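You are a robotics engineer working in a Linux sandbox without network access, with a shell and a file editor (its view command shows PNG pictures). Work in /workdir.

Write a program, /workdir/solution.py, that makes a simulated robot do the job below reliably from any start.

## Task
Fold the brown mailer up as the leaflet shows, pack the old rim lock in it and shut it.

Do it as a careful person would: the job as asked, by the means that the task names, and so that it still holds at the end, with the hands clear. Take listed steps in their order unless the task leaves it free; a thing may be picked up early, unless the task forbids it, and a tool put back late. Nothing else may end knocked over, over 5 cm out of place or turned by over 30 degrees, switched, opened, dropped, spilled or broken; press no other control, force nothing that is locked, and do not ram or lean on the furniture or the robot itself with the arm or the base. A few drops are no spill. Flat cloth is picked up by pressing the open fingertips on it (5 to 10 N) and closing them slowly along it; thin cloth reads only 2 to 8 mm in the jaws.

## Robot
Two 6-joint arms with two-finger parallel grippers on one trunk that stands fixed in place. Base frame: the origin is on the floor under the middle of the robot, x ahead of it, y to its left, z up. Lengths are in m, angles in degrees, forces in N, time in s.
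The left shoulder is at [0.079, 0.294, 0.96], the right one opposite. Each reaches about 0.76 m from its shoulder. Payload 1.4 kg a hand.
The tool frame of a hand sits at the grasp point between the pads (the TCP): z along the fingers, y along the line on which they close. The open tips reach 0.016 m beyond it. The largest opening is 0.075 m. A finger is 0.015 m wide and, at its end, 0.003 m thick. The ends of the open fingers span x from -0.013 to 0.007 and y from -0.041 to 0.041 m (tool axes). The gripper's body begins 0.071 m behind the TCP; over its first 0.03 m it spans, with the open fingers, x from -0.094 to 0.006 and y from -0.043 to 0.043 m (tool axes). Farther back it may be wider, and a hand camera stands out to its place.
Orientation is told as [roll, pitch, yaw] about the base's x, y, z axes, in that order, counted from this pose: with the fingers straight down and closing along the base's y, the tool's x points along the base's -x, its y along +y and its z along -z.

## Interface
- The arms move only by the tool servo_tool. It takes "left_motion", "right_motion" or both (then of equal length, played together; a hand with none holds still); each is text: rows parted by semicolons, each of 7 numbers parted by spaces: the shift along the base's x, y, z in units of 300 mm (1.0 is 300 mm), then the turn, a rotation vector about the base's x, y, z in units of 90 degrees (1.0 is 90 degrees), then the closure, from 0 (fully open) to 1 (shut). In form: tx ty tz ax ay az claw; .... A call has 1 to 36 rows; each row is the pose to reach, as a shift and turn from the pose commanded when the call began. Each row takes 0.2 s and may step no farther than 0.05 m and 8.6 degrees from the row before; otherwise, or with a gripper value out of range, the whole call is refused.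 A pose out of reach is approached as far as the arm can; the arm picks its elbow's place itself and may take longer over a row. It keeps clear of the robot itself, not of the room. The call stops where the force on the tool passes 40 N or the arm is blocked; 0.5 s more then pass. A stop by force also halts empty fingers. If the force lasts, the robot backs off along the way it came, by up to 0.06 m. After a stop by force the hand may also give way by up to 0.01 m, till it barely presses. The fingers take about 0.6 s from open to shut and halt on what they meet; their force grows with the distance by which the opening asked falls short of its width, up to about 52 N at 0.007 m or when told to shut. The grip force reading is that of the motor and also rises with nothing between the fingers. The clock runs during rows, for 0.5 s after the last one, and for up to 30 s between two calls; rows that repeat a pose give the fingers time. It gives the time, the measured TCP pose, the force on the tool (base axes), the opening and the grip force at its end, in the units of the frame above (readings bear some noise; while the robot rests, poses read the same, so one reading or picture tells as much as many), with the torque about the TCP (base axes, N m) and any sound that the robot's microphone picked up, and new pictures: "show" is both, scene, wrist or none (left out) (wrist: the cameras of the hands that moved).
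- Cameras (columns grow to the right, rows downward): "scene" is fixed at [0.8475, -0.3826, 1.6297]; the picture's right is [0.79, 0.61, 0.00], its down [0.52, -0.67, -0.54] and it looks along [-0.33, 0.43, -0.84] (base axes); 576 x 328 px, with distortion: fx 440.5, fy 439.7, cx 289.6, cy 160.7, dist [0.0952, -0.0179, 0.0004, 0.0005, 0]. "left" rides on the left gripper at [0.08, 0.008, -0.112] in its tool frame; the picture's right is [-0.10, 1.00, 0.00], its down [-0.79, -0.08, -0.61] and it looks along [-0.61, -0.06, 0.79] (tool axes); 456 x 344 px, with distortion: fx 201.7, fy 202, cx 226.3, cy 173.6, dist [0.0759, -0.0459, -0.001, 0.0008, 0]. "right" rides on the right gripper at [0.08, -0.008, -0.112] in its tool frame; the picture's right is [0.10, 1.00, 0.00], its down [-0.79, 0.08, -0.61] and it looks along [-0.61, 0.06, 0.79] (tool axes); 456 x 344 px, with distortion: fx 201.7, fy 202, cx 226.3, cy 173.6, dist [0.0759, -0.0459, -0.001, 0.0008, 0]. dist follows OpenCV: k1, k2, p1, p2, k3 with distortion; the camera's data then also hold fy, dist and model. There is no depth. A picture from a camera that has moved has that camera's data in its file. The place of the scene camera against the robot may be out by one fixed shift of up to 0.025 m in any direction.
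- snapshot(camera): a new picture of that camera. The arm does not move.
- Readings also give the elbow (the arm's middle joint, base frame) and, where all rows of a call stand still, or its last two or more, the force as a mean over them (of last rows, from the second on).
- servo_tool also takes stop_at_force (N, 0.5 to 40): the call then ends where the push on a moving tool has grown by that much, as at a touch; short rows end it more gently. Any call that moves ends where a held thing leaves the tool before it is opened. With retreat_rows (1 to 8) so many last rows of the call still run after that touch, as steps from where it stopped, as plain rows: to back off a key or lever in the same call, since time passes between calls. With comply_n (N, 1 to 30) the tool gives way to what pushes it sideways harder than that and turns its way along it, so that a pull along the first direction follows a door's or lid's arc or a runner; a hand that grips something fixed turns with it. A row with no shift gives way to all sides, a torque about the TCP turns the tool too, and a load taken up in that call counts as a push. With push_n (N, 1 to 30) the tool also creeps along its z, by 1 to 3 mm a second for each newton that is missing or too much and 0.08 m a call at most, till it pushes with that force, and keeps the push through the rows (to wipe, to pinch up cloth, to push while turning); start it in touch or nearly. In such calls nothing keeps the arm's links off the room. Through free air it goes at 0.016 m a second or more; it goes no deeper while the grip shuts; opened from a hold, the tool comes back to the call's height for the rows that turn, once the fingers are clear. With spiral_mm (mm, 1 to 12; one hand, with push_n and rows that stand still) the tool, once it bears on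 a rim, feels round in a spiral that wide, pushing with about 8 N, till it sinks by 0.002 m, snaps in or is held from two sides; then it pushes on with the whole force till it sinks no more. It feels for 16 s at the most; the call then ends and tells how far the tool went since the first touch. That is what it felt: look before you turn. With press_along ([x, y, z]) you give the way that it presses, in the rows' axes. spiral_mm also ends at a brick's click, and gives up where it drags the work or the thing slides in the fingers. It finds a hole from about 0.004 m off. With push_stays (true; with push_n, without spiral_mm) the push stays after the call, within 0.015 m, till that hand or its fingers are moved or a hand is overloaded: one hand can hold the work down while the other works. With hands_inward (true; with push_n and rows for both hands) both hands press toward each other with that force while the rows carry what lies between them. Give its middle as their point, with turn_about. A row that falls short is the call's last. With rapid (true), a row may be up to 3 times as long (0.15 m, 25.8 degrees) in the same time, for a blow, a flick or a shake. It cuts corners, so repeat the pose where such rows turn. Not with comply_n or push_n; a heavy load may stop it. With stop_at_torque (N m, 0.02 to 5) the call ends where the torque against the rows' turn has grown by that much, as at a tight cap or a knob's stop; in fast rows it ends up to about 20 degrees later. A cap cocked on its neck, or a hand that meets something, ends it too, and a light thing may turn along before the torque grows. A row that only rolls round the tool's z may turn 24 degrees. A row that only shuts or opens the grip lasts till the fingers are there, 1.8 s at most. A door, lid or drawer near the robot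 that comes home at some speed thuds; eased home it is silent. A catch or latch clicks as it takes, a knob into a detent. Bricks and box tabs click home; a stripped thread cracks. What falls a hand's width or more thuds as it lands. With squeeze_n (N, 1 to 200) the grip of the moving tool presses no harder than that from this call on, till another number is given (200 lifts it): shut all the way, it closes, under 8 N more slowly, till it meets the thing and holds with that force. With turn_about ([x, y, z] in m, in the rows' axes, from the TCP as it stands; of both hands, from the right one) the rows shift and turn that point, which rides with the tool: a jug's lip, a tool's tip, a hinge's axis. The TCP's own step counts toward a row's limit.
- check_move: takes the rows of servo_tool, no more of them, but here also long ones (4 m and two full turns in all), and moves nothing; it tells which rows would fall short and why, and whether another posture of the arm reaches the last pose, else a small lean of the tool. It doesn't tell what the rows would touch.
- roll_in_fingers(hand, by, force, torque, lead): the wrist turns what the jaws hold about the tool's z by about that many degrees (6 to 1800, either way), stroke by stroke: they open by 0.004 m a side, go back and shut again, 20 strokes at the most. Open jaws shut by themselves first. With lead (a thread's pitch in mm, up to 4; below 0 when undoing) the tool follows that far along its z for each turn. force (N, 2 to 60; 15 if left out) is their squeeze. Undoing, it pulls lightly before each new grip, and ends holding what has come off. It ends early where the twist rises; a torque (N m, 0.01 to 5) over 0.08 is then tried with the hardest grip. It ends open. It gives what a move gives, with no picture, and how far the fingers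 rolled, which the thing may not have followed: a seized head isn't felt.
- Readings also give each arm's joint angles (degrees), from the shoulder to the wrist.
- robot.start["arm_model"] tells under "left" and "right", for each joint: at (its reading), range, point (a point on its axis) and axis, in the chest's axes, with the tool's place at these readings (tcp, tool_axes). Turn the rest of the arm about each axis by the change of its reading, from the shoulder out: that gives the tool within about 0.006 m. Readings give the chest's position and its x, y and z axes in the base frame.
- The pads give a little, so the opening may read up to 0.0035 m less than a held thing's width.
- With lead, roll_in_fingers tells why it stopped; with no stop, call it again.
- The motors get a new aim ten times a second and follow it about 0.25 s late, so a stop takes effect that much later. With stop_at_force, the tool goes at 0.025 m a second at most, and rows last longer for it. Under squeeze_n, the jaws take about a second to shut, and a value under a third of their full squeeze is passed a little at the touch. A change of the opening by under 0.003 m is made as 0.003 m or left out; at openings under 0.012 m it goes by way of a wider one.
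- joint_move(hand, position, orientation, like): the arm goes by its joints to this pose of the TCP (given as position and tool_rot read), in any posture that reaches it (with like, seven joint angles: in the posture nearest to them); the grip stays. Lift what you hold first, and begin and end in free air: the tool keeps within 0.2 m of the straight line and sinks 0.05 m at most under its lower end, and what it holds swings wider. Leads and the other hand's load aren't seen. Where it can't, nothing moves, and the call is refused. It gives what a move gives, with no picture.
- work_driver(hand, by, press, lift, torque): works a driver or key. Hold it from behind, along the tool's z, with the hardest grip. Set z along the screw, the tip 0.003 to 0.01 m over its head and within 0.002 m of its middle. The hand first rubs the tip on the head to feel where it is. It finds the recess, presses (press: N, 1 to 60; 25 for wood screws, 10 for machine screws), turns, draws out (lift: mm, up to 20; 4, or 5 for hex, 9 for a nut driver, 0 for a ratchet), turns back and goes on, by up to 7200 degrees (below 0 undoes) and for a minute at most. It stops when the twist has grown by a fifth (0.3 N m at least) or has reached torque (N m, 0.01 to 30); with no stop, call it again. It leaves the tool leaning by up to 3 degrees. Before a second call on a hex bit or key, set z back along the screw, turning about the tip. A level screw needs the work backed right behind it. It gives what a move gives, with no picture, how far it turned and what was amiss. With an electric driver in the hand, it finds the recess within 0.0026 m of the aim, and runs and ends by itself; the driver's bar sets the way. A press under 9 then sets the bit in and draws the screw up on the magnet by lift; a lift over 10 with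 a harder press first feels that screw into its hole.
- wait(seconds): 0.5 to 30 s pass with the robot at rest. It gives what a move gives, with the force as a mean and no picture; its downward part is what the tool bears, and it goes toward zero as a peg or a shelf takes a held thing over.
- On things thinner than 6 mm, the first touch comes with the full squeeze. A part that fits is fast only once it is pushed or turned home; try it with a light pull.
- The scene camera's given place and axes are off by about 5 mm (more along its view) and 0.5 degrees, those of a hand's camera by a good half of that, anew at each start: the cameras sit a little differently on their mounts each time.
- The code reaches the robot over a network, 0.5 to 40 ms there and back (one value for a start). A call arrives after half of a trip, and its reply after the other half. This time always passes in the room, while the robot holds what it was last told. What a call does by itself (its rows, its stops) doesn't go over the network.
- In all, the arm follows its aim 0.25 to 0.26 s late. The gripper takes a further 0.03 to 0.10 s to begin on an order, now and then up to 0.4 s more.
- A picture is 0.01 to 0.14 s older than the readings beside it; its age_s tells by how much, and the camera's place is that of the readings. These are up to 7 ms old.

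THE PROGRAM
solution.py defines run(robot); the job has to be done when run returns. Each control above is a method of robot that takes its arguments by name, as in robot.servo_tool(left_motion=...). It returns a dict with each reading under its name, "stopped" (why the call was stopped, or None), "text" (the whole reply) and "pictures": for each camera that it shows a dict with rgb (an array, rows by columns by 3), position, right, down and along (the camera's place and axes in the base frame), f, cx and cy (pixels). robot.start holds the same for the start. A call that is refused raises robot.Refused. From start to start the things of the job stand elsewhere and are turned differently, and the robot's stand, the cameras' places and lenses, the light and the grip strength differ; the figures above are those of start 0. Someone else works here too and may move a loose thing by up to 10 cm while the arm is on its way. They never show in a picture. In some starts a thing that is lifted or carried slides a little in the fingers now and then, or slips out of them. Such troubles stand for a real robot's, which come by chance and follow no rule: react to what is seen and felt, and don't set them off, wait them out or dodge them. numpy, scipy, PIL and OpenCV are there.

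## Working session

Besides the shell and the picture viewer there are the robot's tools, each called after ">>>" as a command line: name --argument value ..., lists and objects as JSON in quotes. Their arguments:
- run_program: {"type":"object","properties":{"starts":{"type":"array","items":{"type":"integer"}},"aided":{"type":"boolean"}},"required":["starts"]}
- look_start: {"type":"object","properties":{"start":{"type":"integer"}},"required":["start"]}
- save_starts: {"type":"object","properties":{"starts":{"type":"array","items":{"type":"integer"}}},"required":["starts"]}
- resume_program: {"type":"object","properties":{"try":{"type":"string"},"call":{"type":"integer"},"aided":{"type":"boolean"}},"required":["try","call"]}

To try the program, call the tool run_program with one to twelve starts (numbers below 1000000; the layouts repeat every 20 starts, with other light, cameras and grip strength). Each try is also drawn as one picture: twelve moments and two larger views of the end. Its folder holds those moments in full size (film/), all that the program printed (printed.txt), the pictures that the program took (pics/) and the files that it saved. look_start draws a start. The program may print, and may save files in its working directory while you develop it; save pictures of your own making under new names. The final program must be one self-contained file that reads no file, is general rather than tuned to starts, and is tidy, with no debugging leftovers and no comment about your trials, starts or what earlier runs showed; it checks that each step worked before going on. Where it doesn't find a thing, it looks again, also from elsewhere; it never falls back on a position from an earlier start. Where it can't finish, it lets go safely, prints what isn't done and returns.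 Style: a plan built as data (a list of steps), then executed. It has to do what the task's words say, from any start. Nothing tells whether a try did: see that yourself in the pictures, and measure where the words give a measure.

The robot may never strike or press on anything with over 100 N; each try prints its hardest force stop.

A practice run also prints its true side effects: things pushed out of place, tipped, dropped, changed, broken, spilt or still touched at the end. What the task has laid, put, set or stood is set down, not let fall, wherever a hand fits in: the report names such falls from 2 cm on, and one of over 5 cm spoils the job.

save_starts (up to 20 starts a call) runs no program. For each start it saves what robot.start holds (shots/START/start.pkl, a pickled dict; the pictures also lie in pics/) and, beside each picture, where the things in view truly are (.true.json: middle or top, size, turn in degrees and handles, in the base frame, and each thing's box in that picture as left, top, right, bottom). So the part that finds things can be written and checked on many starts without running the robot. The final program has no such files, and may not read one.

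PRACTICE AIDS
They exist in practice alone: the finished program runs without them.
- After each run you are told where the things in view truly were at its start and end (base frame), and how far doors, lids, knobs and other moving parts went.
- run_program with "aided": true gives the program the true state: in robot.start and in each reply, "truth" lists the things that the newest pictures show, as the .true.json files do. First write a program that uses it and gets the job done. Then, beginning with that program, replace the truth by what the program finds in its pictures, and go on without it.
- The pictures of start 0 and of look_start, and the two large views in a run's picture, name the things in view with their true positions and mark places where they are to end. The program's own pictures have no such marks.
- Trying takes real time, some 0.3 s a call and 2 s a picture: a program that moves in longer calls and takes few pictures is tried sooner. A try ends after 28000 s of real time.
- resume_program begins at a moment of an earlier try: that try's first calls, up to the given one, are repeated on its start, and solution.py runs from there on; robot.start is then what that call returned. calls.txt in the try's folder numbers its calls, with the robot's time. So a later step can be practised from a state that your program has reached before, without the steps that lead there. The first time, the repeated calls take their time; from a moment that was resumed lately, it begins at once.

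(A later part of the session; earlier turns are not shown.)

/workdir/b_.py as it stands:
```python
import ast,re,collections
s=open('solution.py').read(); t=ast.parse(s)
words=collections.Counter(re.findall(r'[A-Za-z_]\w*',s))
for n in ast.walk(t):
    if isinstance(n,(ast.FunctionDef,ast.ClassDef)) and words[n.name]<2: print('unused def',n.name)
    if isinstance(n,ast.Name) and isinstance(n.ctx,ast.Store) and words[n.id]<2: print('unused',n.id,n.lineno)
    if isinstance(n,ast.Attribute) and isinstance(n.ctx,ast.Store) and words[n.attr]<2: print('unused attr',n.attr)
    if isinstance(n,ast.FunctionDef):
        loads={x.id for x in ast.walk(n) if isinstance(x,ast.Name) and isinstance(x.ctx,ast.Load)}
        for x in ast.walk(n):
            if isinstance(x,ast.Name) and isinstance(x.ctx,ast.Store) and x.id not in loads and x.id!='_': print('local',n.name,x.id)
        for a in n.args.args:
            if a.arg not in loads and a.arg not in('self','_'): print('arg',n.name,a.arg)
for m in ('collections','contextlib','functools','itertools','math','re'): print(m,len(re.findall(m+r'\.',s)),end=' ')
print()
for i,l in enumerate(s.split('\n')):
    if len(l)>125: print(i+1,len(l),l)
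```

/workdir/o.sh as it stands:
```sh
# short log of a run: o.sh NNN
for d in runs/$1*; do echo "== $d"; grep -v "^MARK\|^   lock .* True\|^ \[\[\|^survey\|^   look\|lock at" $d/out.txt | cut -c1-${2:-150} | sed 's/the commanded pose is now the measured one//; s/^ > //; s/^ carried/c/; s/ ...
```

>>> run_program --starts '[243,255,259]' --aided true

```text
start 243: the program ran to its end; ended at 1412 s after 971 calls; force stops 0; side effects: none; picture: runs/103_start243/film.png
truly, at the start (base frame, m): brown mailer middle [0.392, -0.008, 0.741], turned -16.0 degrees; old rim lock middle [0.588, -0.172, 0.75], turned 35.0 degrees; brown mailer inside top [0.393, -0.004, 0.743], turned -16.0 degrees; brown mailer left back ear middle [0.31, 0.09, 0.741], turned to 0.0 degrees (shut 90.0, open 0.0); brown mailer left outer wall middle [0.284, 0.023, 0.741], turned to -0.0 degrees (shut 90.0, open 0.0); brown mailer left lid wing middle [0.341, 0.159, 0.741], turned to 0.0 degrees (shut 90.0, open 0.0); brown mailer left wall top middle [0.258, 0.03, 0.741], turned to -0.0 degrees (shut 90.0, open 0.0); brown mailer back wall middle [0.412, 0.063, 0.741], turned to -0.0 degrees (shut 90.0, open 0.0); brown mailer left inner wall middle [0.232, 0.037, 0.741], turned to 0.0 degrees (shut 90.0, open 0.0); brown mailer lid middle [0.432, 0.132, 0.741], turned to -0.0 degrees (shut 90.0, open 0.0); brown mailer left front ear middle [0.271, -0.048, 0.741], turned to -0.0 degrees (shut 90.0, open 0.0); brown mailer front wall middle [0.373, -0.078, 0.741], turned to 0.0 degrees (shut 90.0, open 0.0); brown mailer tuck flap middle [0.45, 0.198, 0.741], turned to -0.0 degrees (shut 90.0, open 0.0); brown mailer right back ear middle [0.514, 0.033,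 0.741], turned to 0.0 degrees (shut 90.0, open 0.0); brown mailer right front ear middle [0.475, -0.106, 0.741], turned to -0.0 degrees (shut 90.0, open 0.0); brown mailer right lid wing middle [0.522, 0.108, 0.741], turned to 0.0 degrees (shut 90.0, open 0.0)
truly, at the end (base frame, m): brown mailer middle [0.351, 0.022, 0.741], turned -121.0 degrees; brown mailer inside top [0.355, 0.02, 0.743], turned -121.0 degrees; brown mailer right wall top middle [0.308, -0.051, 0.789], turned to 91.3 degrees (shut 90.0, open 0.0); brown mailer right outer wall middle [0.306, -0.054, 0.766], turned to 89.4 degrees (shut 90.0, open 0.0); brown mailer right lid wing middle [0.313, -0.044, 0.77], turned to 92.1 degrees (shut 90.0, open 0.0); brown mailer right inner wall middle [0.31, -0.048, 0.766], turned to 87.8 degrees (shut 90.0, open 0.0); brown mailer lid middle [0.352, 0.022, 0.787], turned to 91.5 degrees (shut 90.0, open 0.0); brown mailer front wall middle [0.308, 0.048, 0.765], turned to 89.2 degrees (shut 90.0, open 0.0); brown mailer tuck flap middle [0.311, 0.046, 0.764], turned to 88.0 degrees (shut 90.0, open 0.0); brown mailer left wall top middle [0.395, 0.096, 0.789], turned to 89.4 degrees (shut 90.0, open 0.0); brown mailer back wall middle [0.393, -0.003, 0.766], turned to 91.3 degrees (shut 90.0, open 0.0); brown mailer left inner wall middle [0.393, 0.092, 0.766], turned to 89.7 degrees (shut 90.0, open 0.0)
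truly, parts that move: brown mailer left back ear turns from 90 (shut) to 0 (open) degrees: 0 at the start, -77.4 to 162.4 on the way, 89.4 at the end; brown mailer left outer wall turns from 90 (shut) to 0 (open) degrees: -0 at the start, -2.3 to 90.1 on the way, 89.4 at the end; brown mailer left lid wing turns from 90 (shut) to 0 (open) degrees: 0 at the start, -2.5 to 162.1 on the way, 96.4 at the end; brown mailer left wall top turns from 90 (shut) to 0 (open) degrees: -0 at the start, -4 to 98.1 on the way, 89.4 at the end; brown mailer back wall turns from 90 (shut) to 0 (open) degrees: -0 at the start, -0 to 160.3 on the way, 91.3 at the end; brown mailer left inner wall turns from 90 (shut) to 0 (open) degrees: 0 at the start, -1.1 to 111.9 on the way, 89.7 at the end; brown mailer lid turns from 90 (shut) to 0 (open) degrees: -0 at the start, -43.2 to 91.5 on the way, 91.5 at the end; brown mailer left front ear turns from 90 (shut) to 0 (open) degrees: -0 at the start, -0 to 160.6 on the way, 89.4 at the end
break the back crease: the mailer has moved
raise the back wall: the mailer has moved
fold the left back ear in: the mailer has moved
roll the left side wall over: the mailer has moved
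pack the lock: the lock has moved
pack the lock: the held thing left the tool
fold the left wing in: the mailer has moved
fold the tuck flap: the mailer has moved
shut the lid: the mailer has moved

start 255: the program ran to its end; ended at 1180 s after 816 calls; force stops 0; side effects: none; picture: runs/103_start255/film.png
truly, at the start (base frame, m): brown mailer middle [0.252, 0.246, 0.741], turned -14.0 degrees; old rim lock middle [0.59, 0.274, 0.75], turned -154.0 degrees; brown mailer inside top [0.253, 0.25, 0.743], turned -14.0 degrees; brown mailer right front ear middle [0.337, 0.15, 0.741], turned to -0.0 degrees (shut 90.0, open 0.0); brown mailer front wall middle [0.234, 0.175, 0.741], turned to 0.0 degrees (shut 90.0, open 0.0); brown mailer back wall middle [0.27, 0.317, 0.741], turned to -0.0 degrees (shut 90.0, open 0.0); brown mailer lid middle [0.288, 0.387, 0.741], turned to -0.0 degrees (shut 90.0, open 0.0); brown mailer left back ear middle [0.167, 0.342, 0.741], turned to 0.0 degrees (shut 90.0, open 0.0); brown mailer left outer wall middle [0.143, 0.274, 0.741], turned to -0.0 degrees (shut 90.0, open 0.0); brown mailer right back ear middle [0.373, 0.29, 0.741], turned to 0.0 degrees (shut 90.0, open 0.0); brown mailer right outer wall middle [0.361, 0.218, 0.741], turned to -0.0 degrees (shut 90.0, open 0.0); brown mailer left lid wing middle [0.197, 0.411, 0.741], turned to 0.0 degrees (shut 90.0, open 0.0); brown mailer right wall top middle [0.388, 0.212, 0.741], turned to 0.0 degrees (shut 90.0, open 0.0); brown mailer left wall top middle [0.116, 0.28, 0.741], turned to -0.0 degrees (shut 90.0, open 0.0); brown mailer left front ear middle [0.131, 0.202, 0.741], turned to -0.0 degrees (shut 90.0, open 0.0); brown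 mailer right lid wing middle [0.379, 0.365, 0.741], turned to 0.0 degrees (shut 90.0, open 0.0)
truly, at the end (base frame, m): brown mailer middle [0.338, 0.225, 0.741], turned 157.0 degrees; brown mailer inside top [0.336, 0.222, 0.743], turned 157.0 degrees; brown mailer right wall top middle [0.259, 0.258, 0.789], turned to 92.9 degrees (shut 90.0, open 0.0); brown mailer lid middle [0.338, 0.225, 0.787], turned to 91.5 degrees (shut 90.0, open 0.0); brown mailer right lid wing middle [0.266, 0.255, 0.77], turned to 88.6 degrees (shut 90.0, open 0.0); brown mailer right inner wall middle [0.263, 0.256, 0.766], turned to 86.2 degrees (shut 90.0, open 0.0); brown mailer right outer wall middle [0.256, 0.259, 0.766], turned to 89.4 degrees (shut 90.0, open 0.0); brown mailer front wall middle [0.357, 0.271, 0.765], turned to 89.2 degrees (shut 90.0, open 0.0); brown mailer tuck flap middle [0.356, 0.269, 0.764], turned to 87.9 degrees (shut 90.0, open 0.0); brown mailer back wall middle [0.319, 0.18, 0.766], turned to 91.3 degrees (shut 90.0, open 0.0); brown mailer left wall top middle [0.417, 0.193, 0.789], turned to 92.3 degrees (shut 90.0, open 0.0); brown mailer left inner wall middle [0.413, 0.194, 0.766], turned to 86.9 degrees (shut 90.0, open 0.0); brown mailer left outer wall middle [0.42, 0.191, 0.766], turned to 89.4 degrees (shut 90.0, open 0.0); mailer leaflet middle [0.364, 0.633, 0.873], turned -19.0 degrees
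truly, parts that move: brown mailer right front ear turns from 90 (shut) to 0 (open) degrees: -0 at the start, -0 to 153.8 on the way, 89.4 at the end; brown mailer front wall turns from 90 (shut) to 0 (open) degrees: 0 at the start, 0 to 111.5 on the way, 89.2 at the end; brown mailer back wall turns from 90 (shut) to 0 (open) degrees: -0 at the start, -0 to 160.7 on the way, 91.3 at the end; brown mailer lid turns from 90 (shut) to 0 (open) degrees: -0 at the start, -41.3 to 91.5 on the way, 91.5 at the end; brown mailer left back ear turns from 90 (shut) to 0 (open) degrees: 0 at the start, -78.6 to 149.4 on the way, 89.4 at the end; brown mailer left outer wall turns from 90 (shut) to 0 (open) degrees: -0 at the start, -0 to 90.3 on the way, 89.4 at the end; brown mailer right back ear turns from 90 (shut) to 0 (open) degrees: 0 at the start, -78.6 to 146.4 on the way, 89.4 at the end; brown mailer right outer wall turns from 90 (shut) to 0 (open) degrees: -0 at the start, -0.7 to 90.4 on the way, 89.4 at the end
break the back crease: the mailer has moved
raise the back wall: the mailer has moved
fold the left back ear in: the mailer has moved
roll the left side wall over: the mailer has moved
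pack the lock: the lock has moved
pack the lock: stopped in row 5 (left hand): the held thing left the tool; the commanded pose is now the measured one
pack the lock: the held thing left the tool
pack the lock: the fingers missed the lock
fold the left wing in: the mailer has moved
fold the tuck flap: the mailer has moved
shut the lid: the mailer has moved

start 259: the program ran to its end; ended at 1149 s after 747 calls; force stops 0; side effects: none; picture: runs/103_start259/film.png
truly, at the start (base frame, m): brown mailer middle [0.311, 0.024, 0.741], turned -44.0 degrees; old rim lock middle [0.607, -0.176, 0.75], turned 1.0 degrees; brown mailer inside top [0.314, 0.027, 0.743], turned -44.0 degrees; brown mailer left back ear middle [0.284, 0.149, 0.741], turned to 0.0 degrees (shut 90.0, open 0.0); brown mailer left lid wing middle [0.344, 0.195, 0.741], turned to 0.0 degrees (shut 90.0, open 0.0); brown mailer back wall middle [0.362, 0.078, 0.741], turned to -0.0 degrees (shut 90.0, open 0.0); brown mailer left outer wall middle [0.23, 0.102, 0.741], turned to -0.0 degrees (shut 90.0, open 0.0); brown mailer left wall top middle [0.21, 0.12, 0.741], turned to -0.0 degrees (shut 90.0, open 0.0); brown mailer lid middle [0.411, 0.13, 0.741], turned to -0.0 degrees (shut 90.0, open 0.0); brown mailer left inner wall middle [0.191, 0.139, 0.741], turned to 0.0 degrees (shut 90.0, open 0.0); brown mailer left front ear middle [0.185, 0.045, 0.741], turned to -0.0 degrees (shut 90.0, open 0.0); brown mailer tuck flap middle [0.459, 0.179, 0.741], turned to -0.0 degrees (shut 90.0, open 0.0); brown mailer front wall middle [0.261, -0.029, 0.741], turned to 0.0 degrees (shut 90.0, open 0.0); brown mailer right lid wing middle [0.48, 0.066, 0.741],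 turned to 0.0 degrees (shut 90.0, open 0.0); brown mailer right back ear middle [0.438, 0.003, 0.741], turned to 0.0 degrees (shut 90.0, open 0.0); brown mailer right outer wall middle [0.393, -0.053, 0.741], turned to -0.0 degrees (shut 90.0, open 0.0)
truly, at the end (base frame, m): brown mailer middle [0.401, 0.045, 0.741], turned -136.0 degrees; brown mailer inside top [0.404, 0.042, 0.743], turned -136.0 degrees; brown mailer left wall top middle [0.462, 0.104, 0.789], turned to 94.0 degrees (shut 90.0, open 0.0); brown mailer lid middle [0.401, 0.045, 0.787], turned to 91.4 degrees (shut 90.0, open 0.0); brown mailer front wall middle [0.366, 0.081, 0.765], turned to 89.1 degrees (shut 90.0, open 0.0); brown mailer tuck flap middle [0.368, 0.078, 0.764], turned to 88.1 degrees (shut 90.0, open 0.0); brown mailer left inner wall middle [0.46, 0.101, 0.766], turned to 85.1 degrees (shut 90.0, open 0.0); brown mailer left outer wall middle [0.465, 0.106, 0.766], turned to 89.4 degrees (shut 90.0, open 0.0); brown mailer right wall top middle [0.339, -0.014, 0.789], turned to 90.3 degrees (shut 90.0, open 0.0); brown mailer back wall middle [0.435, 0.01, 0.766], turned to 91.4 degrees (shut 90.0, open 0.0); brown mailer right outer wall middle [0.337, -0.017, 0.766], turned to 89.4 degrees (shut 90.0, open 0.0); brown mailer right lid wing middle [0.345, -0.009, 0.77], turned to 88.6 degrees (shut 90.0, open 0.0); brown mailer right inner wall middle [0.342, -0.012, 0.766], turned to 88.8 degrees (shut 90.0, open 0.0); mailer leaflet middle [0.602, 0.315, 0.873], turned -59.0 degrees
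truly, parts that move: brown mailer left back ear turns from 90 (shut) to 0 (open) degrees: 0 at the start, -77.2 to 151.6 on the way, 89.4 at the end; brown mailer left lid wing turns from 90 (shut) to 0 (open) degrees: 0 at the start, -0.3 to 144.2 on the way, 88.6 at the end; brown mailer back wall turns from 90 (shut) to 0 (open) degrees: -0 at the start, -0 to 160.2 on the way, 91.4 at the end; brown mailer left outer wall turns from 90 (shut) to 0 (open) degrees: -0 at the start, -0 to 90.1 on the way, 89.4 at the end; brown mailer left wall top turns from 90 (shut) to 0 (open) degrees: -0 at the start, -0 to 97 on the way, 94 at the end; brown mailer lid turns from 90 (shut) to 0 (open) degrees: -0 at the start, -42.5 to 91.4 on the way, 91.4 at the end; brown mailer left inner wall turns from 90 (shut) to 0 (open) degrees: 0 at the start, 0 to 111.2 on the way, 85.1 at the end; brown mailer left front ear turns from 90 (shut) to 0 (open) degrees: -0 at the start, -0 to 159.1 on the way, 89.4 at the end
break the back crease: the mailer has moved
raise the back wall: the mailer has moved
fold the left back ear in: the mailer has moved
roll the left side wall over: the mailer has moved
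pack the lock: the lock has moved
pack the lock: the held thing left the tool
fold the left wing in: the mailer has moved
fold the tuck flap: the mailer has moved
shut the lid: the mailer has moved
```

```bash
cd /workdir && bash o.sh 103 90 | sed 's/ miss([^)]*)//g; s/c \(left\|right\)[^;]*to/c/g'; grep -A2 "^SAB" runs/103*/trace.txt | grep "look\|SAB" | cut -d/ -f2- | cut -c1-110
```

```text
== runs/103_start243
SAB mailer (94 34 -16); TROUBLE 31 the mailer has moved; c(383 -12 -38); c(378 -17 -25); c(355 -64 -11); c(326 -78 -13); crease: right m25 23/3; front wall: right m22 23/3; back wall: left m18 6/24; SAB mailer (10 -99 -19); TROUBLE 215 the mailer has moved; back wall: left m18 6/24; SAB mailer (32 -95 -17); TROUBLE 303 the mailer has moved; c(425 -1 -90); left back ear: left m25 5/4; right back ear: right m21 5/0; c(433 22 -91); right front ear: right m23 6/17; right back ear: right m25 5/0; left front ear: left m21 6/19; left back ear: left m25 5/4; left wall: left m25 4/13; SAB mailer (-5 100 -9); TROUBLE 602 the mailer has moved; right wall: right m25 4/10; 634 click; left wall: left m25 4/13; 668 click; pack the lock: right m25 5/4; SAB lock; TROUBLE 693 the lock has moved; pack the lock: right m25 5/4; SAB drop; TROUBLE 719 the held thing left the tool; pack the lock: right m25 5/4; seat (-4 1 12)178; right wing: right m10 3/7; SAB mailer (-100 7 -12); TROUBLE 762 the mailer has moved; seat (-4 1 12)178; right wing: right m9 5/7; seat (-3 -1 12)179; c(359 16 -122); left wing: left m25 3/9; tuck flap: right m25 5/0; SAB mailer (-47 88 -13); TROUBLE 875 the mailer has moved; tuck flap: right m25 5/0; seat (-4 -3 12)-180; shut the lid: right m21 7/None; SAB mailer (11 -99 18); TROUBLE 904 the mailer has moved; seat (-4 -3 12)-180; shut the lid: right m22 7/None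; 947 stopped in row 1 (right hand): the held thing left the tool;  the commanded pose is; press the lid home: left m25 0/None; END t1412 real1909 [] lw96; 
== runs/103_start255
SAB mailer (41 -91 -1); TROUBLE 31 the mailer has moved; c(326 170 -14); crease: right m25 0/3; front wall: right m25 0/3; back wall: left m11 6/14; SAB mailer (-96 -27 -21); TROUBLE 130 the mailer has moved; back wall: left m11 6/14; SAB mailer (59 -81 2); TROUBLE 204 the mailer has moved; c(427 194 -82); right front ear: right m25 0/9; right back ear: right m25 5/0; left back ear: left m18 5/5; c(441 217 -81); left front ear: left m19 1/13; right wall: right m25 2/10; SAB mailer (-51 86 24); TROUBLE 399 the mailer has moved; right wall: right m25 5/10; 428 click; left wall: left m9 3/13; 463 click; c(352 240 86); pack the lock: left m25 4/4; SAB lock; TROUBLE 507 the lock has moved; pack the lock: left m25 4/4; 530 stopped in row 5 (left hand): the held thing left the tool;  the commanded pose is ; TROUBLE 530 stopped in row 5 (left hand): the held thing left the tool;  the commanded pose; pack the lock: left m25 0/0; SAB drop; TROUBLE 558 the held thing left the tool; pack the lock: left m25 0/0; TROUBLE 579 the fingers missed the lock; pack the lock: left m25 0/0; seat (-4 3 12)-180; left wing: right m25 0/8; SAB mailer (13 99 24); TROUBLE 621 the mailer has moved; seat (-4 3 12)-180; left wing: right m25 1/8; seat (-4 -3 12)-179; right wing: left m20 4/7; SAB mailer (85 -53 14); TROUBLE 706 the mailer has moved; c(343 218 161); tuck flap: left m25 4/0; seat (-4 -8 12)-179; shut the lid: left m25 4/None; SAB mailer (-98 18 14); TROUBLE 761 the mailer has moved; seat (-4 -8 12)-179; shut the lid: left m25 4/None; press the lid home: left m25 0/None; END t1180 real1584 [] ; 
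== runs/103_start259
SAB mailer (99 -14 -11); TROUBLE 31 the mailer has moved; c(354 -94 -43); c(357 -116 -37); crease: right m17 3/21; front wall: right m11 3/3; back wall: left m24 18/2; SAB mailer (-74 -67 8); TROUBLE 141 the mailer has moved; 145 left : row 3 (row 3: joint 4 at its end (1 is at the shoulder);  short by 0.008 m a; 146 left : row 1 (row 1: joint 4 at its end (1 is at the shoulder);  short by 0.01 m an; 147 left : row 1 (row 1: joint 4 at its end (1 is at the shoulder);  short by 0.024 m a; back wall: left m24 18/2; SAB mailer (98 -22 -13); TROUBLE 217 the mailer has moved; c(463 -138 -93); left front ear: left m25 1/4; left back ear: left m25 5/4; right front ear: right m24 7/1; right back ear: right m22 5/1; right wall: right m25 1/10; SAB mailer (-81 -59 -21); TROUBLE 385 the mailer has moved; right wall: right m25 4/10; 414 click; left wall: left m20 0/8; 448 click; c(408 37 -93); pack the lock: right m25 5/4; SAB lock; TROUBLE 495 the lock has moved; pack the lock: right m25 5/4; SAB drop; TROUBLE 521 the held thing left the tool; pack the lock: right m25 5/4; seat (-4 1 12)179; left wing: left m23 5/10; SAB mailer (-28 96 20); TROUBLE 563 the mailer has moved; seat (-4 1 12)179; left wing: left m23 5/10; seat (-4 -3 12)-180; right wing: right m15 5/1; SAB mailer (96 28 23); TROUBLE 644 the mailer has moved; c(404 37 -137); tuck flap: right m25 5/0; seat (-3 -4 12)-180; shut the lid: right m25 5/None; SAB mailer (-98 -18 -19); TROUBLE 699 the mailer has moved; seat (-3 -4 12)-180; shut the lid: right m25 7/None; press the lid home: left m25 0/None; END t1149 real1590 [] ; 
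103_start243/trace.txt:SAB mailer (94 34 -16)
103_start243/trace.txt-   look 31 err(0 -1 0) cov1.00 
103_start243/trace.txt:SAB mailer (10 -99 -19)
103_start243/trace.txt-   look 215 err(1 1 0) cov1.00 
103_start243/trace.txt:SAB mailer (32 -95 -17)
103_start243/trace.txt-   look 303 err(0 -2 0) cov0.99 
103_start243/trace.txt:SAB mailer (-5 100 -9)
103_start243/trace.txt-   look 602 err(2 -1 0) cov0.99 
103_start243/trace.txt:SAB lock
103_start243/trace.txt:SAB drop
103_start243/trace.txt:SAB mailer (-100 7 -12)
103_start243/trace.txt-   look 762 err(2 0 0) cov0.96 
103_start243/trace.txt:SAB mailer (-47 88 -13)
103_start243/trace.txt-   look 875 err(2 2 0) cov0.88 
103_start243/trace.txt:SAB mailer (11 -99 18)
103_start243/trace.txt-   look 904 err(2 1 1) cov1.00 
103_start255/trace.txt:SAB mailer (41 -91 -1)
103_start255/trace.txt-   look 31 err(-1 -1 0) cov1.00 
103_start255/trace.txt:SAB mailer (-96 -27 -21)
103_start255/trace.txt-   look 130 err(-1 -2 0) cov1.00 fr 48/62
103_start255/trace.txt:SAB mailer (59 -81 2)
103_start255/trace.txt-   look 204 err(-1 -3 0) cov1.00 
103_start255/trace.txt:SAB mailer (-51 86 24)
103_start255/trace.txt-   look 399 err(1 -1 0) cov1.00 
103_start255/trace.txt:SAB lock
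103_start255/trace.txt:SAB drop
103_start255/trace.txt:SAB mailer (13 99 24)
103_start255/trace.txt-   look 621 err(-1 1 0) cov0.96 
103_start255/trace.txt:SAB mailer (85 -53 14)
103_start255/trace.txt-   look 706 err(-2 1 0) cov0.96 
103_start255/trace.txt:SAB mailer (-98 18 14)
103_start255/trace.txt-   look 761 err(0 2 0) cov0.99 
103_start259/trace.txt:SAB mailer (99 -14 -11)
103_start259/trace.txt-   look 31 err(0 0 1) cov0.98 
103_start259/trace.txt:SAB mailer (-74 -67 8)
103_start259/trace.txt-   look 141 err(0 -1 0) cov1.00 
103_start259/trace.txt:SAB mailer (98 -22 -13)
103_start259/trace.txt-   look 217 err(0 0 0) cov0.97 
103_start259/trace.txt:SAB mailer (-81 -59 -21)
103_start259/trace.txt-   look 385 err(1 -2 0) cov0.99 
103_start259/trace.txt:SAB lock
103_start259/trace.txt:SAB drop
103_start259/trace.txt:SAB mailer (-28 96 20)
103_start259/trace.txt-   look 563 err(1 0 0) cov0.89 
103_start259/trace.txt:SAB mailer (96 28 23)
103_start259/trace.txt-   look 644 err(1 0 -1) cov0.77 
103_start259/trace.txt:SAB mailer (-98 -18 -19)
103_start259/trace.txt-   look 699 err(0 1 0) cov0.94 
```

```bash
cd /workdir && cat b.sh && ./b.sh final && wc solution.py && python b_.py; head -60 solution.py; grep -n -i "dbg\|truth\|sabot\|debug" solution.py
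```

```text
#!/bin/bash
# b.sh final | b.sh UPTO [state]
cd /workdir; cat src/core.py src/rig.py src/card.py src/eye.py src/plan.py src/moves.py src/job.py > solution.py
if [ "$1" != final ]; then cat src/dbg.py >> solution.py; echo "UPTO=${1:-11}; LIMIT=${LIMIT:-1500}; FINE=${FINE:-0}; COUNT=${COUNT:-99}; STAGE=${STAGE:-0}; STATES=[$([ -n "$2" ] && echo "'$(ls -d /workdir/runs/$2*)/m$3.pkl'")]" >> solution.py; fi
python -m py_compile solution.py
  2124  13945 111397 solution.py
unused def __getitem__
unused def __setitem__
arg pack step
arg fetch step
arg press step
collections 3 contextlib 6 functools 1 itertools 15 math 11 re 16 
"""Folds the brown mailer as its leaflet shows, packs the rim lock in it and shuts it.

PLAN, at the end, lists the steps. For each one the mailer is slid to where the arms can do it, the hands run
through waypoints given in the mailer's own frame, and the cameras then check how its creases have come to rest.
"""
import collections
import contextlib
import functools
import itertools
import math
import re

import cv2
import numpy as np
from scipy.spatial import cKDTree
from scipy.spatial.transform import Rotation

SIDE = {'left': 1, 'right': -1}
OTHER = {'left': 'right', 'right': 'left'}
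TABLE = 0.740
OPEN = 75.0
DOWN = np.diag([-1.0, 1.0, -1.0])


def cs(degrees):
    return np.cos(np.radians(degrees)), np.sin(np.radians(degrees))


def spin(axis, degrees):
    """Rotation matrices about the x (0), y (1) or z (2) axis."""
    c, s = cs(np.asarray(degrees, float))
    m = np.zeros(c.shape + (3, 3))
    i, j = (axis + 1) % 3, (axis + 2) % 3
    m[..., axis, axis] = 1
    m[..., i, i] = m[..., j, j] = c
    m[..., j, i], m[..., i, j] = s, -s
    return m


def turn(vector):
    return Rotation.from_rotvec(np.radians(vector)).as_matrix()


def turn_of(matrix):
    return Rotation.from_matrix(matrix).as_rotvec(degrees=True)


def apply(matrix, vector):
    return (matrix @ np.asarray(vector, float)[..., None])[..., 0]


def unit(vector):
    vector = np.asarray(vector, float)
    return vector / max(np.linalg.norm(vector), 1e-9)


def wrap(degrees):
    return (degrees + 180) % 360 - 180
```

```bash
cd /workdir && cp -r src /tmp/src_104 && cp solution.py /tmp/solution_104.py && tail -150 solution.py
```

```text
        """Where the lock lies along and across the tray."""
        return (spin(2, -self.mailer.pose[2]) @ (self.lock.state[:3] - self.mailer.state[:3]))[:2]

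    def in_tray(self):
        return (np.abs(self.lock_place()) < (45, 30)).all()

    def check_lock(self):
        """Sees whether the lock lies in the tray where it was set down, or else where it is."""
        views = self.eyes.views()
        if not self.in_tray() or max(cover(views, 'iron', self.lock, self.screens()), default=0) < 0.4:
            self.find_lock()
        self.packed = self.in_tray()

    def reach_lock(self, arm, ways, then=()):
        """Goes to the first waypoint over the lock, and takes the lock's pose from there as this hand's frame."""
        before = self.lock.pose
        self.make_way(arm, [way.on(before) for way in ways] + list(then))
        self.travel(arm, lifted(ways[0], 30).on(before))
        views = self.eyes.views()
        if not self.spot_lock(views, before, NEARBY) or moved(before, self.lock.pose, 25):
            raise Trouble('the lock has moved')
        own = [views[CAMERAS.index(arm)]]
        self.frame[arm] = self.lock.pose = search(own, 'bright', self.lock, self.lock.pose, CLOSE, FINELY)[0]

    def fetch(self, step, arm, work, _):
        """Drags the lock a little nearer with a fingertip."""
        leg = LEG * unit(self.lock_goal() - self.lock.pose)
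        self.reach_lock(arm, work.ways)
        self.do({arm: work.ways}, step=10, lead=0.07)
        self.drag({arm: work.ways[-1]}, [self.lock.pose + leg], LOCK_WEIGHT)
        self.lock.pose = self.lock.pose + leg
        self.release({arm: work})

    def kink(self, step, arm, work, _):
        """Folds the tuck flap, taking it where it stands if an earlier try has left it bent."""
        lid, tuck = (self.mailer['lid'], self.mailer['tuck']) if self.mailer['lid'] + self.mailer['tuck'] > 15 else (0, 0)
        start = [way.about(on_lid(0, 0, 0, 0), (min(tuck, 70 - lid), 0, 0)).about(HINGE, (lid, 0, 0))
                 for way in work.ways[:2]]
        self.make_way(arm, [way.on(self.mailer.pose) for way in start + work.ways])
        self.approach(arm, start[0])
        self.do({arm: start[1]}, step=15)
        if not 0.8 < self.arms.grip(arm, 0) < 7:
            raise Trouble('the fingers missed the tuck flap')
        self.do({arm: work.ways[3:-2]}, step=10)
        self.arms.grip(arm, work.ways[-2].gap)
        self.do({arm: work.ways[-1]}, step=15)
        self.finish(step, arm)

    def shut(self, step, arm, work, hold):
        """Leads the lid home, and checks on the way that it follows."""
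        if hold:
            self.take(OTHER[arm], hold)
        self.make_way(arm, [way.on(self.mailer.pose) for way in work.ways])
        self.approach(arm, work.ways[0])
        for way in work.ways[1:-5]:
            if self.do({arm: way}, step=12) > 10:
                raise Trouble('the lid did not follow')
        for way in work.ways[-5:]:
            self.do({arm: way}, step=12, dwell=2)
        self.finish(step, arm, hold)

    def press(self, step, arm, work, _):
        """Presses on the lid, and feels whether it lies level with the walls."""
        self.take(arm, work)
        self.home = self.arms.where(arm).at[2] < work.ways[-1].at[2] + 8
        self.release({arm: work})

    # the plan

    def pending(self, plan):
        return [step for step in plan if not step.is_done(self)]

    def work_off(self, plan):
        """Does the first step that is not done, again and again, till none is left or one keeps failing."""
        tries = collections.Counter()
        while steps := self.pending(plan):
            tries[steps[0], len(steps)] += 1
            if tries[steps[0], len(steps)] > (9 if isinstance(steps[0], Fetch) else 5):
                return
            try:
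                self.attempt(plan, steps, tries[steps[0], len(steps)] > 1)
            except Trouble as trouble:
                print(f'{steps[0].name}: {trouble}')
                self.let_go()

    def attempt(self, plan, steps, again):
        """Does one step, after a new look if it is a second try or the lock's turn."""
        if not steps[0].work:
            return steps[0].play(self)
        if again:
            self.look([name for step in steps if step.stage == steps[0].stage for name in step.leaves], spans=(0.2, 0.2, 80))
        if not steps[0].leaves:
            self.check_lock()
        if steps := self.pending(plan):
            self.stage = max(self.stage, steps[0].stage)
            step, arm, work, hold = self.station(steps)
            self.dislike[work] += 4 * bool(step.leaves)
            step.play(self, step, arm, work, hold)


SLIDES, TOWS, HIGH_TOWS = slides(), tows(15, FRONT - 5), tows(31, FRONT)
NUDGES = [pin(Way((0, 0, 20), hand(toward + camera, lean, toward)), 10, lean / 20) for toward in range(0, 360, 30)
          for camera, lean in ((180, 20), (90, 20), (270, 20), (180, 40), (90, 40), (270, 40), (90, 55), (270, 55))]
SWAYS = list(itertools.product((15, 5, 25, 35, 45), FLIPS))
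LOCK_GRASPS = [lock_grasp(flip, sway) for sway, flip in SWAYS]

PLAN = [
    Survey(0, 'find the mailer, the lock and the leaflet', Job.survey),
    Clear(0, 'set the lock aside if it is in the way', Job.set_aside),
    Step(1, 'break the back crease', Job.fold, WHOLE,
         work=break_back_crease((40, -40)), hold=press((30, -30), 64, 8, 270, (20, 0, 40)),
         least=7, leaves={'back': 15, 'base': 0}),
    Step(2, 'raise the front wall', Job.fold, WHOLE,
         work=raise_front_wall((40, -40)), hold=press((30, -30), 16, 18, 270, (20, 0, 40)),
         least=45, slack=15, leaves={'front': 64, 'base': 8}),
    Step(3, 'raise the back wall', Job.fold, WHOLE,
         work=back_wall((30, -30)), hold=press((30, -30, 65, -65), -18, 14, 90, (35, 44)),
         least=65, leaves={'back': 89, 'base': 0, 'lid': -21, 'left back ear': -42, 'right back ear': -42}),
    *(Step(4, f'fold the {half} {end} ear in', Job.fold, WALLED,
           work=ear(side), hold=front_grips(side),
           least=60, leaves={f'{half} {end} ear': 90})
      for end, ear in (('back', back_ear), ('front', front_ear)) for half, side in HALVES.items()),
    *(Step(5, f'roll the {half} side wall over', Job.roll, WALLED,
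           work=side_wall(side), hold=tipping_grips(side),
           least=72, leaves=dict.fromkeys((f'{half} outer', f'{half} top', f'{half} inner', 'front', 'back'), 90))
      for half, side in HALVES.items()),
    Fetch(6, 'bring the lock within reach', Job.fetch, TRAY, work=NUDGES),
    Pack(7, 'pack the lock', Job.pack, TRAY,
         work=[lock_grasp(flip, sway, (0, 3, 3), 64) for sway, flip in SWAYS], hold=LOCK_GRASPS),
    *(Step(8, f'fold the {half} wing in', Job.fold, TRAY,
           work=wing(side), hold=lid_pinch((-25 * side, -45 * side)),
           least=72, leaves={f'{half} wing': 91, 'lid': -9})
      for half, side in HALVES.items()),
    Kink(9, 'fold the tuck flap', Job.kink, TRAY,
         work=kink_tuck(), hold=shut_lid(),
         least=54, leaves={'tuck': 65, 'lid': AJAR}),
    Shut(10, 'shut the lid', Job.shut, TRAY,
         work=shut_lid(), leaves={'lid': 91, 'tuck': 88}),
    Tuck(11, 'tuck the flap in if it has stayed out', Job.shut, TRAY,
         work=shut_lid(44, 124, (0, 42, -42)), hold=steadying(), leaves={'lid': 91, 'tuck': 88}),
    Press(12, 'press the lid home', Job.press, TRAY,
          work=fingertip(0, -28, 51), leaves={'lid': 91}),
]


def run(robot):
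    job = Job(robot)
    job.work_off(PLAN)
    undone = [step.name for step in job.pending(PLAN)]
    print('Not done: ' + ', '.join(undone) if undone else 'The lock is packed and the mailer is shut.')
```

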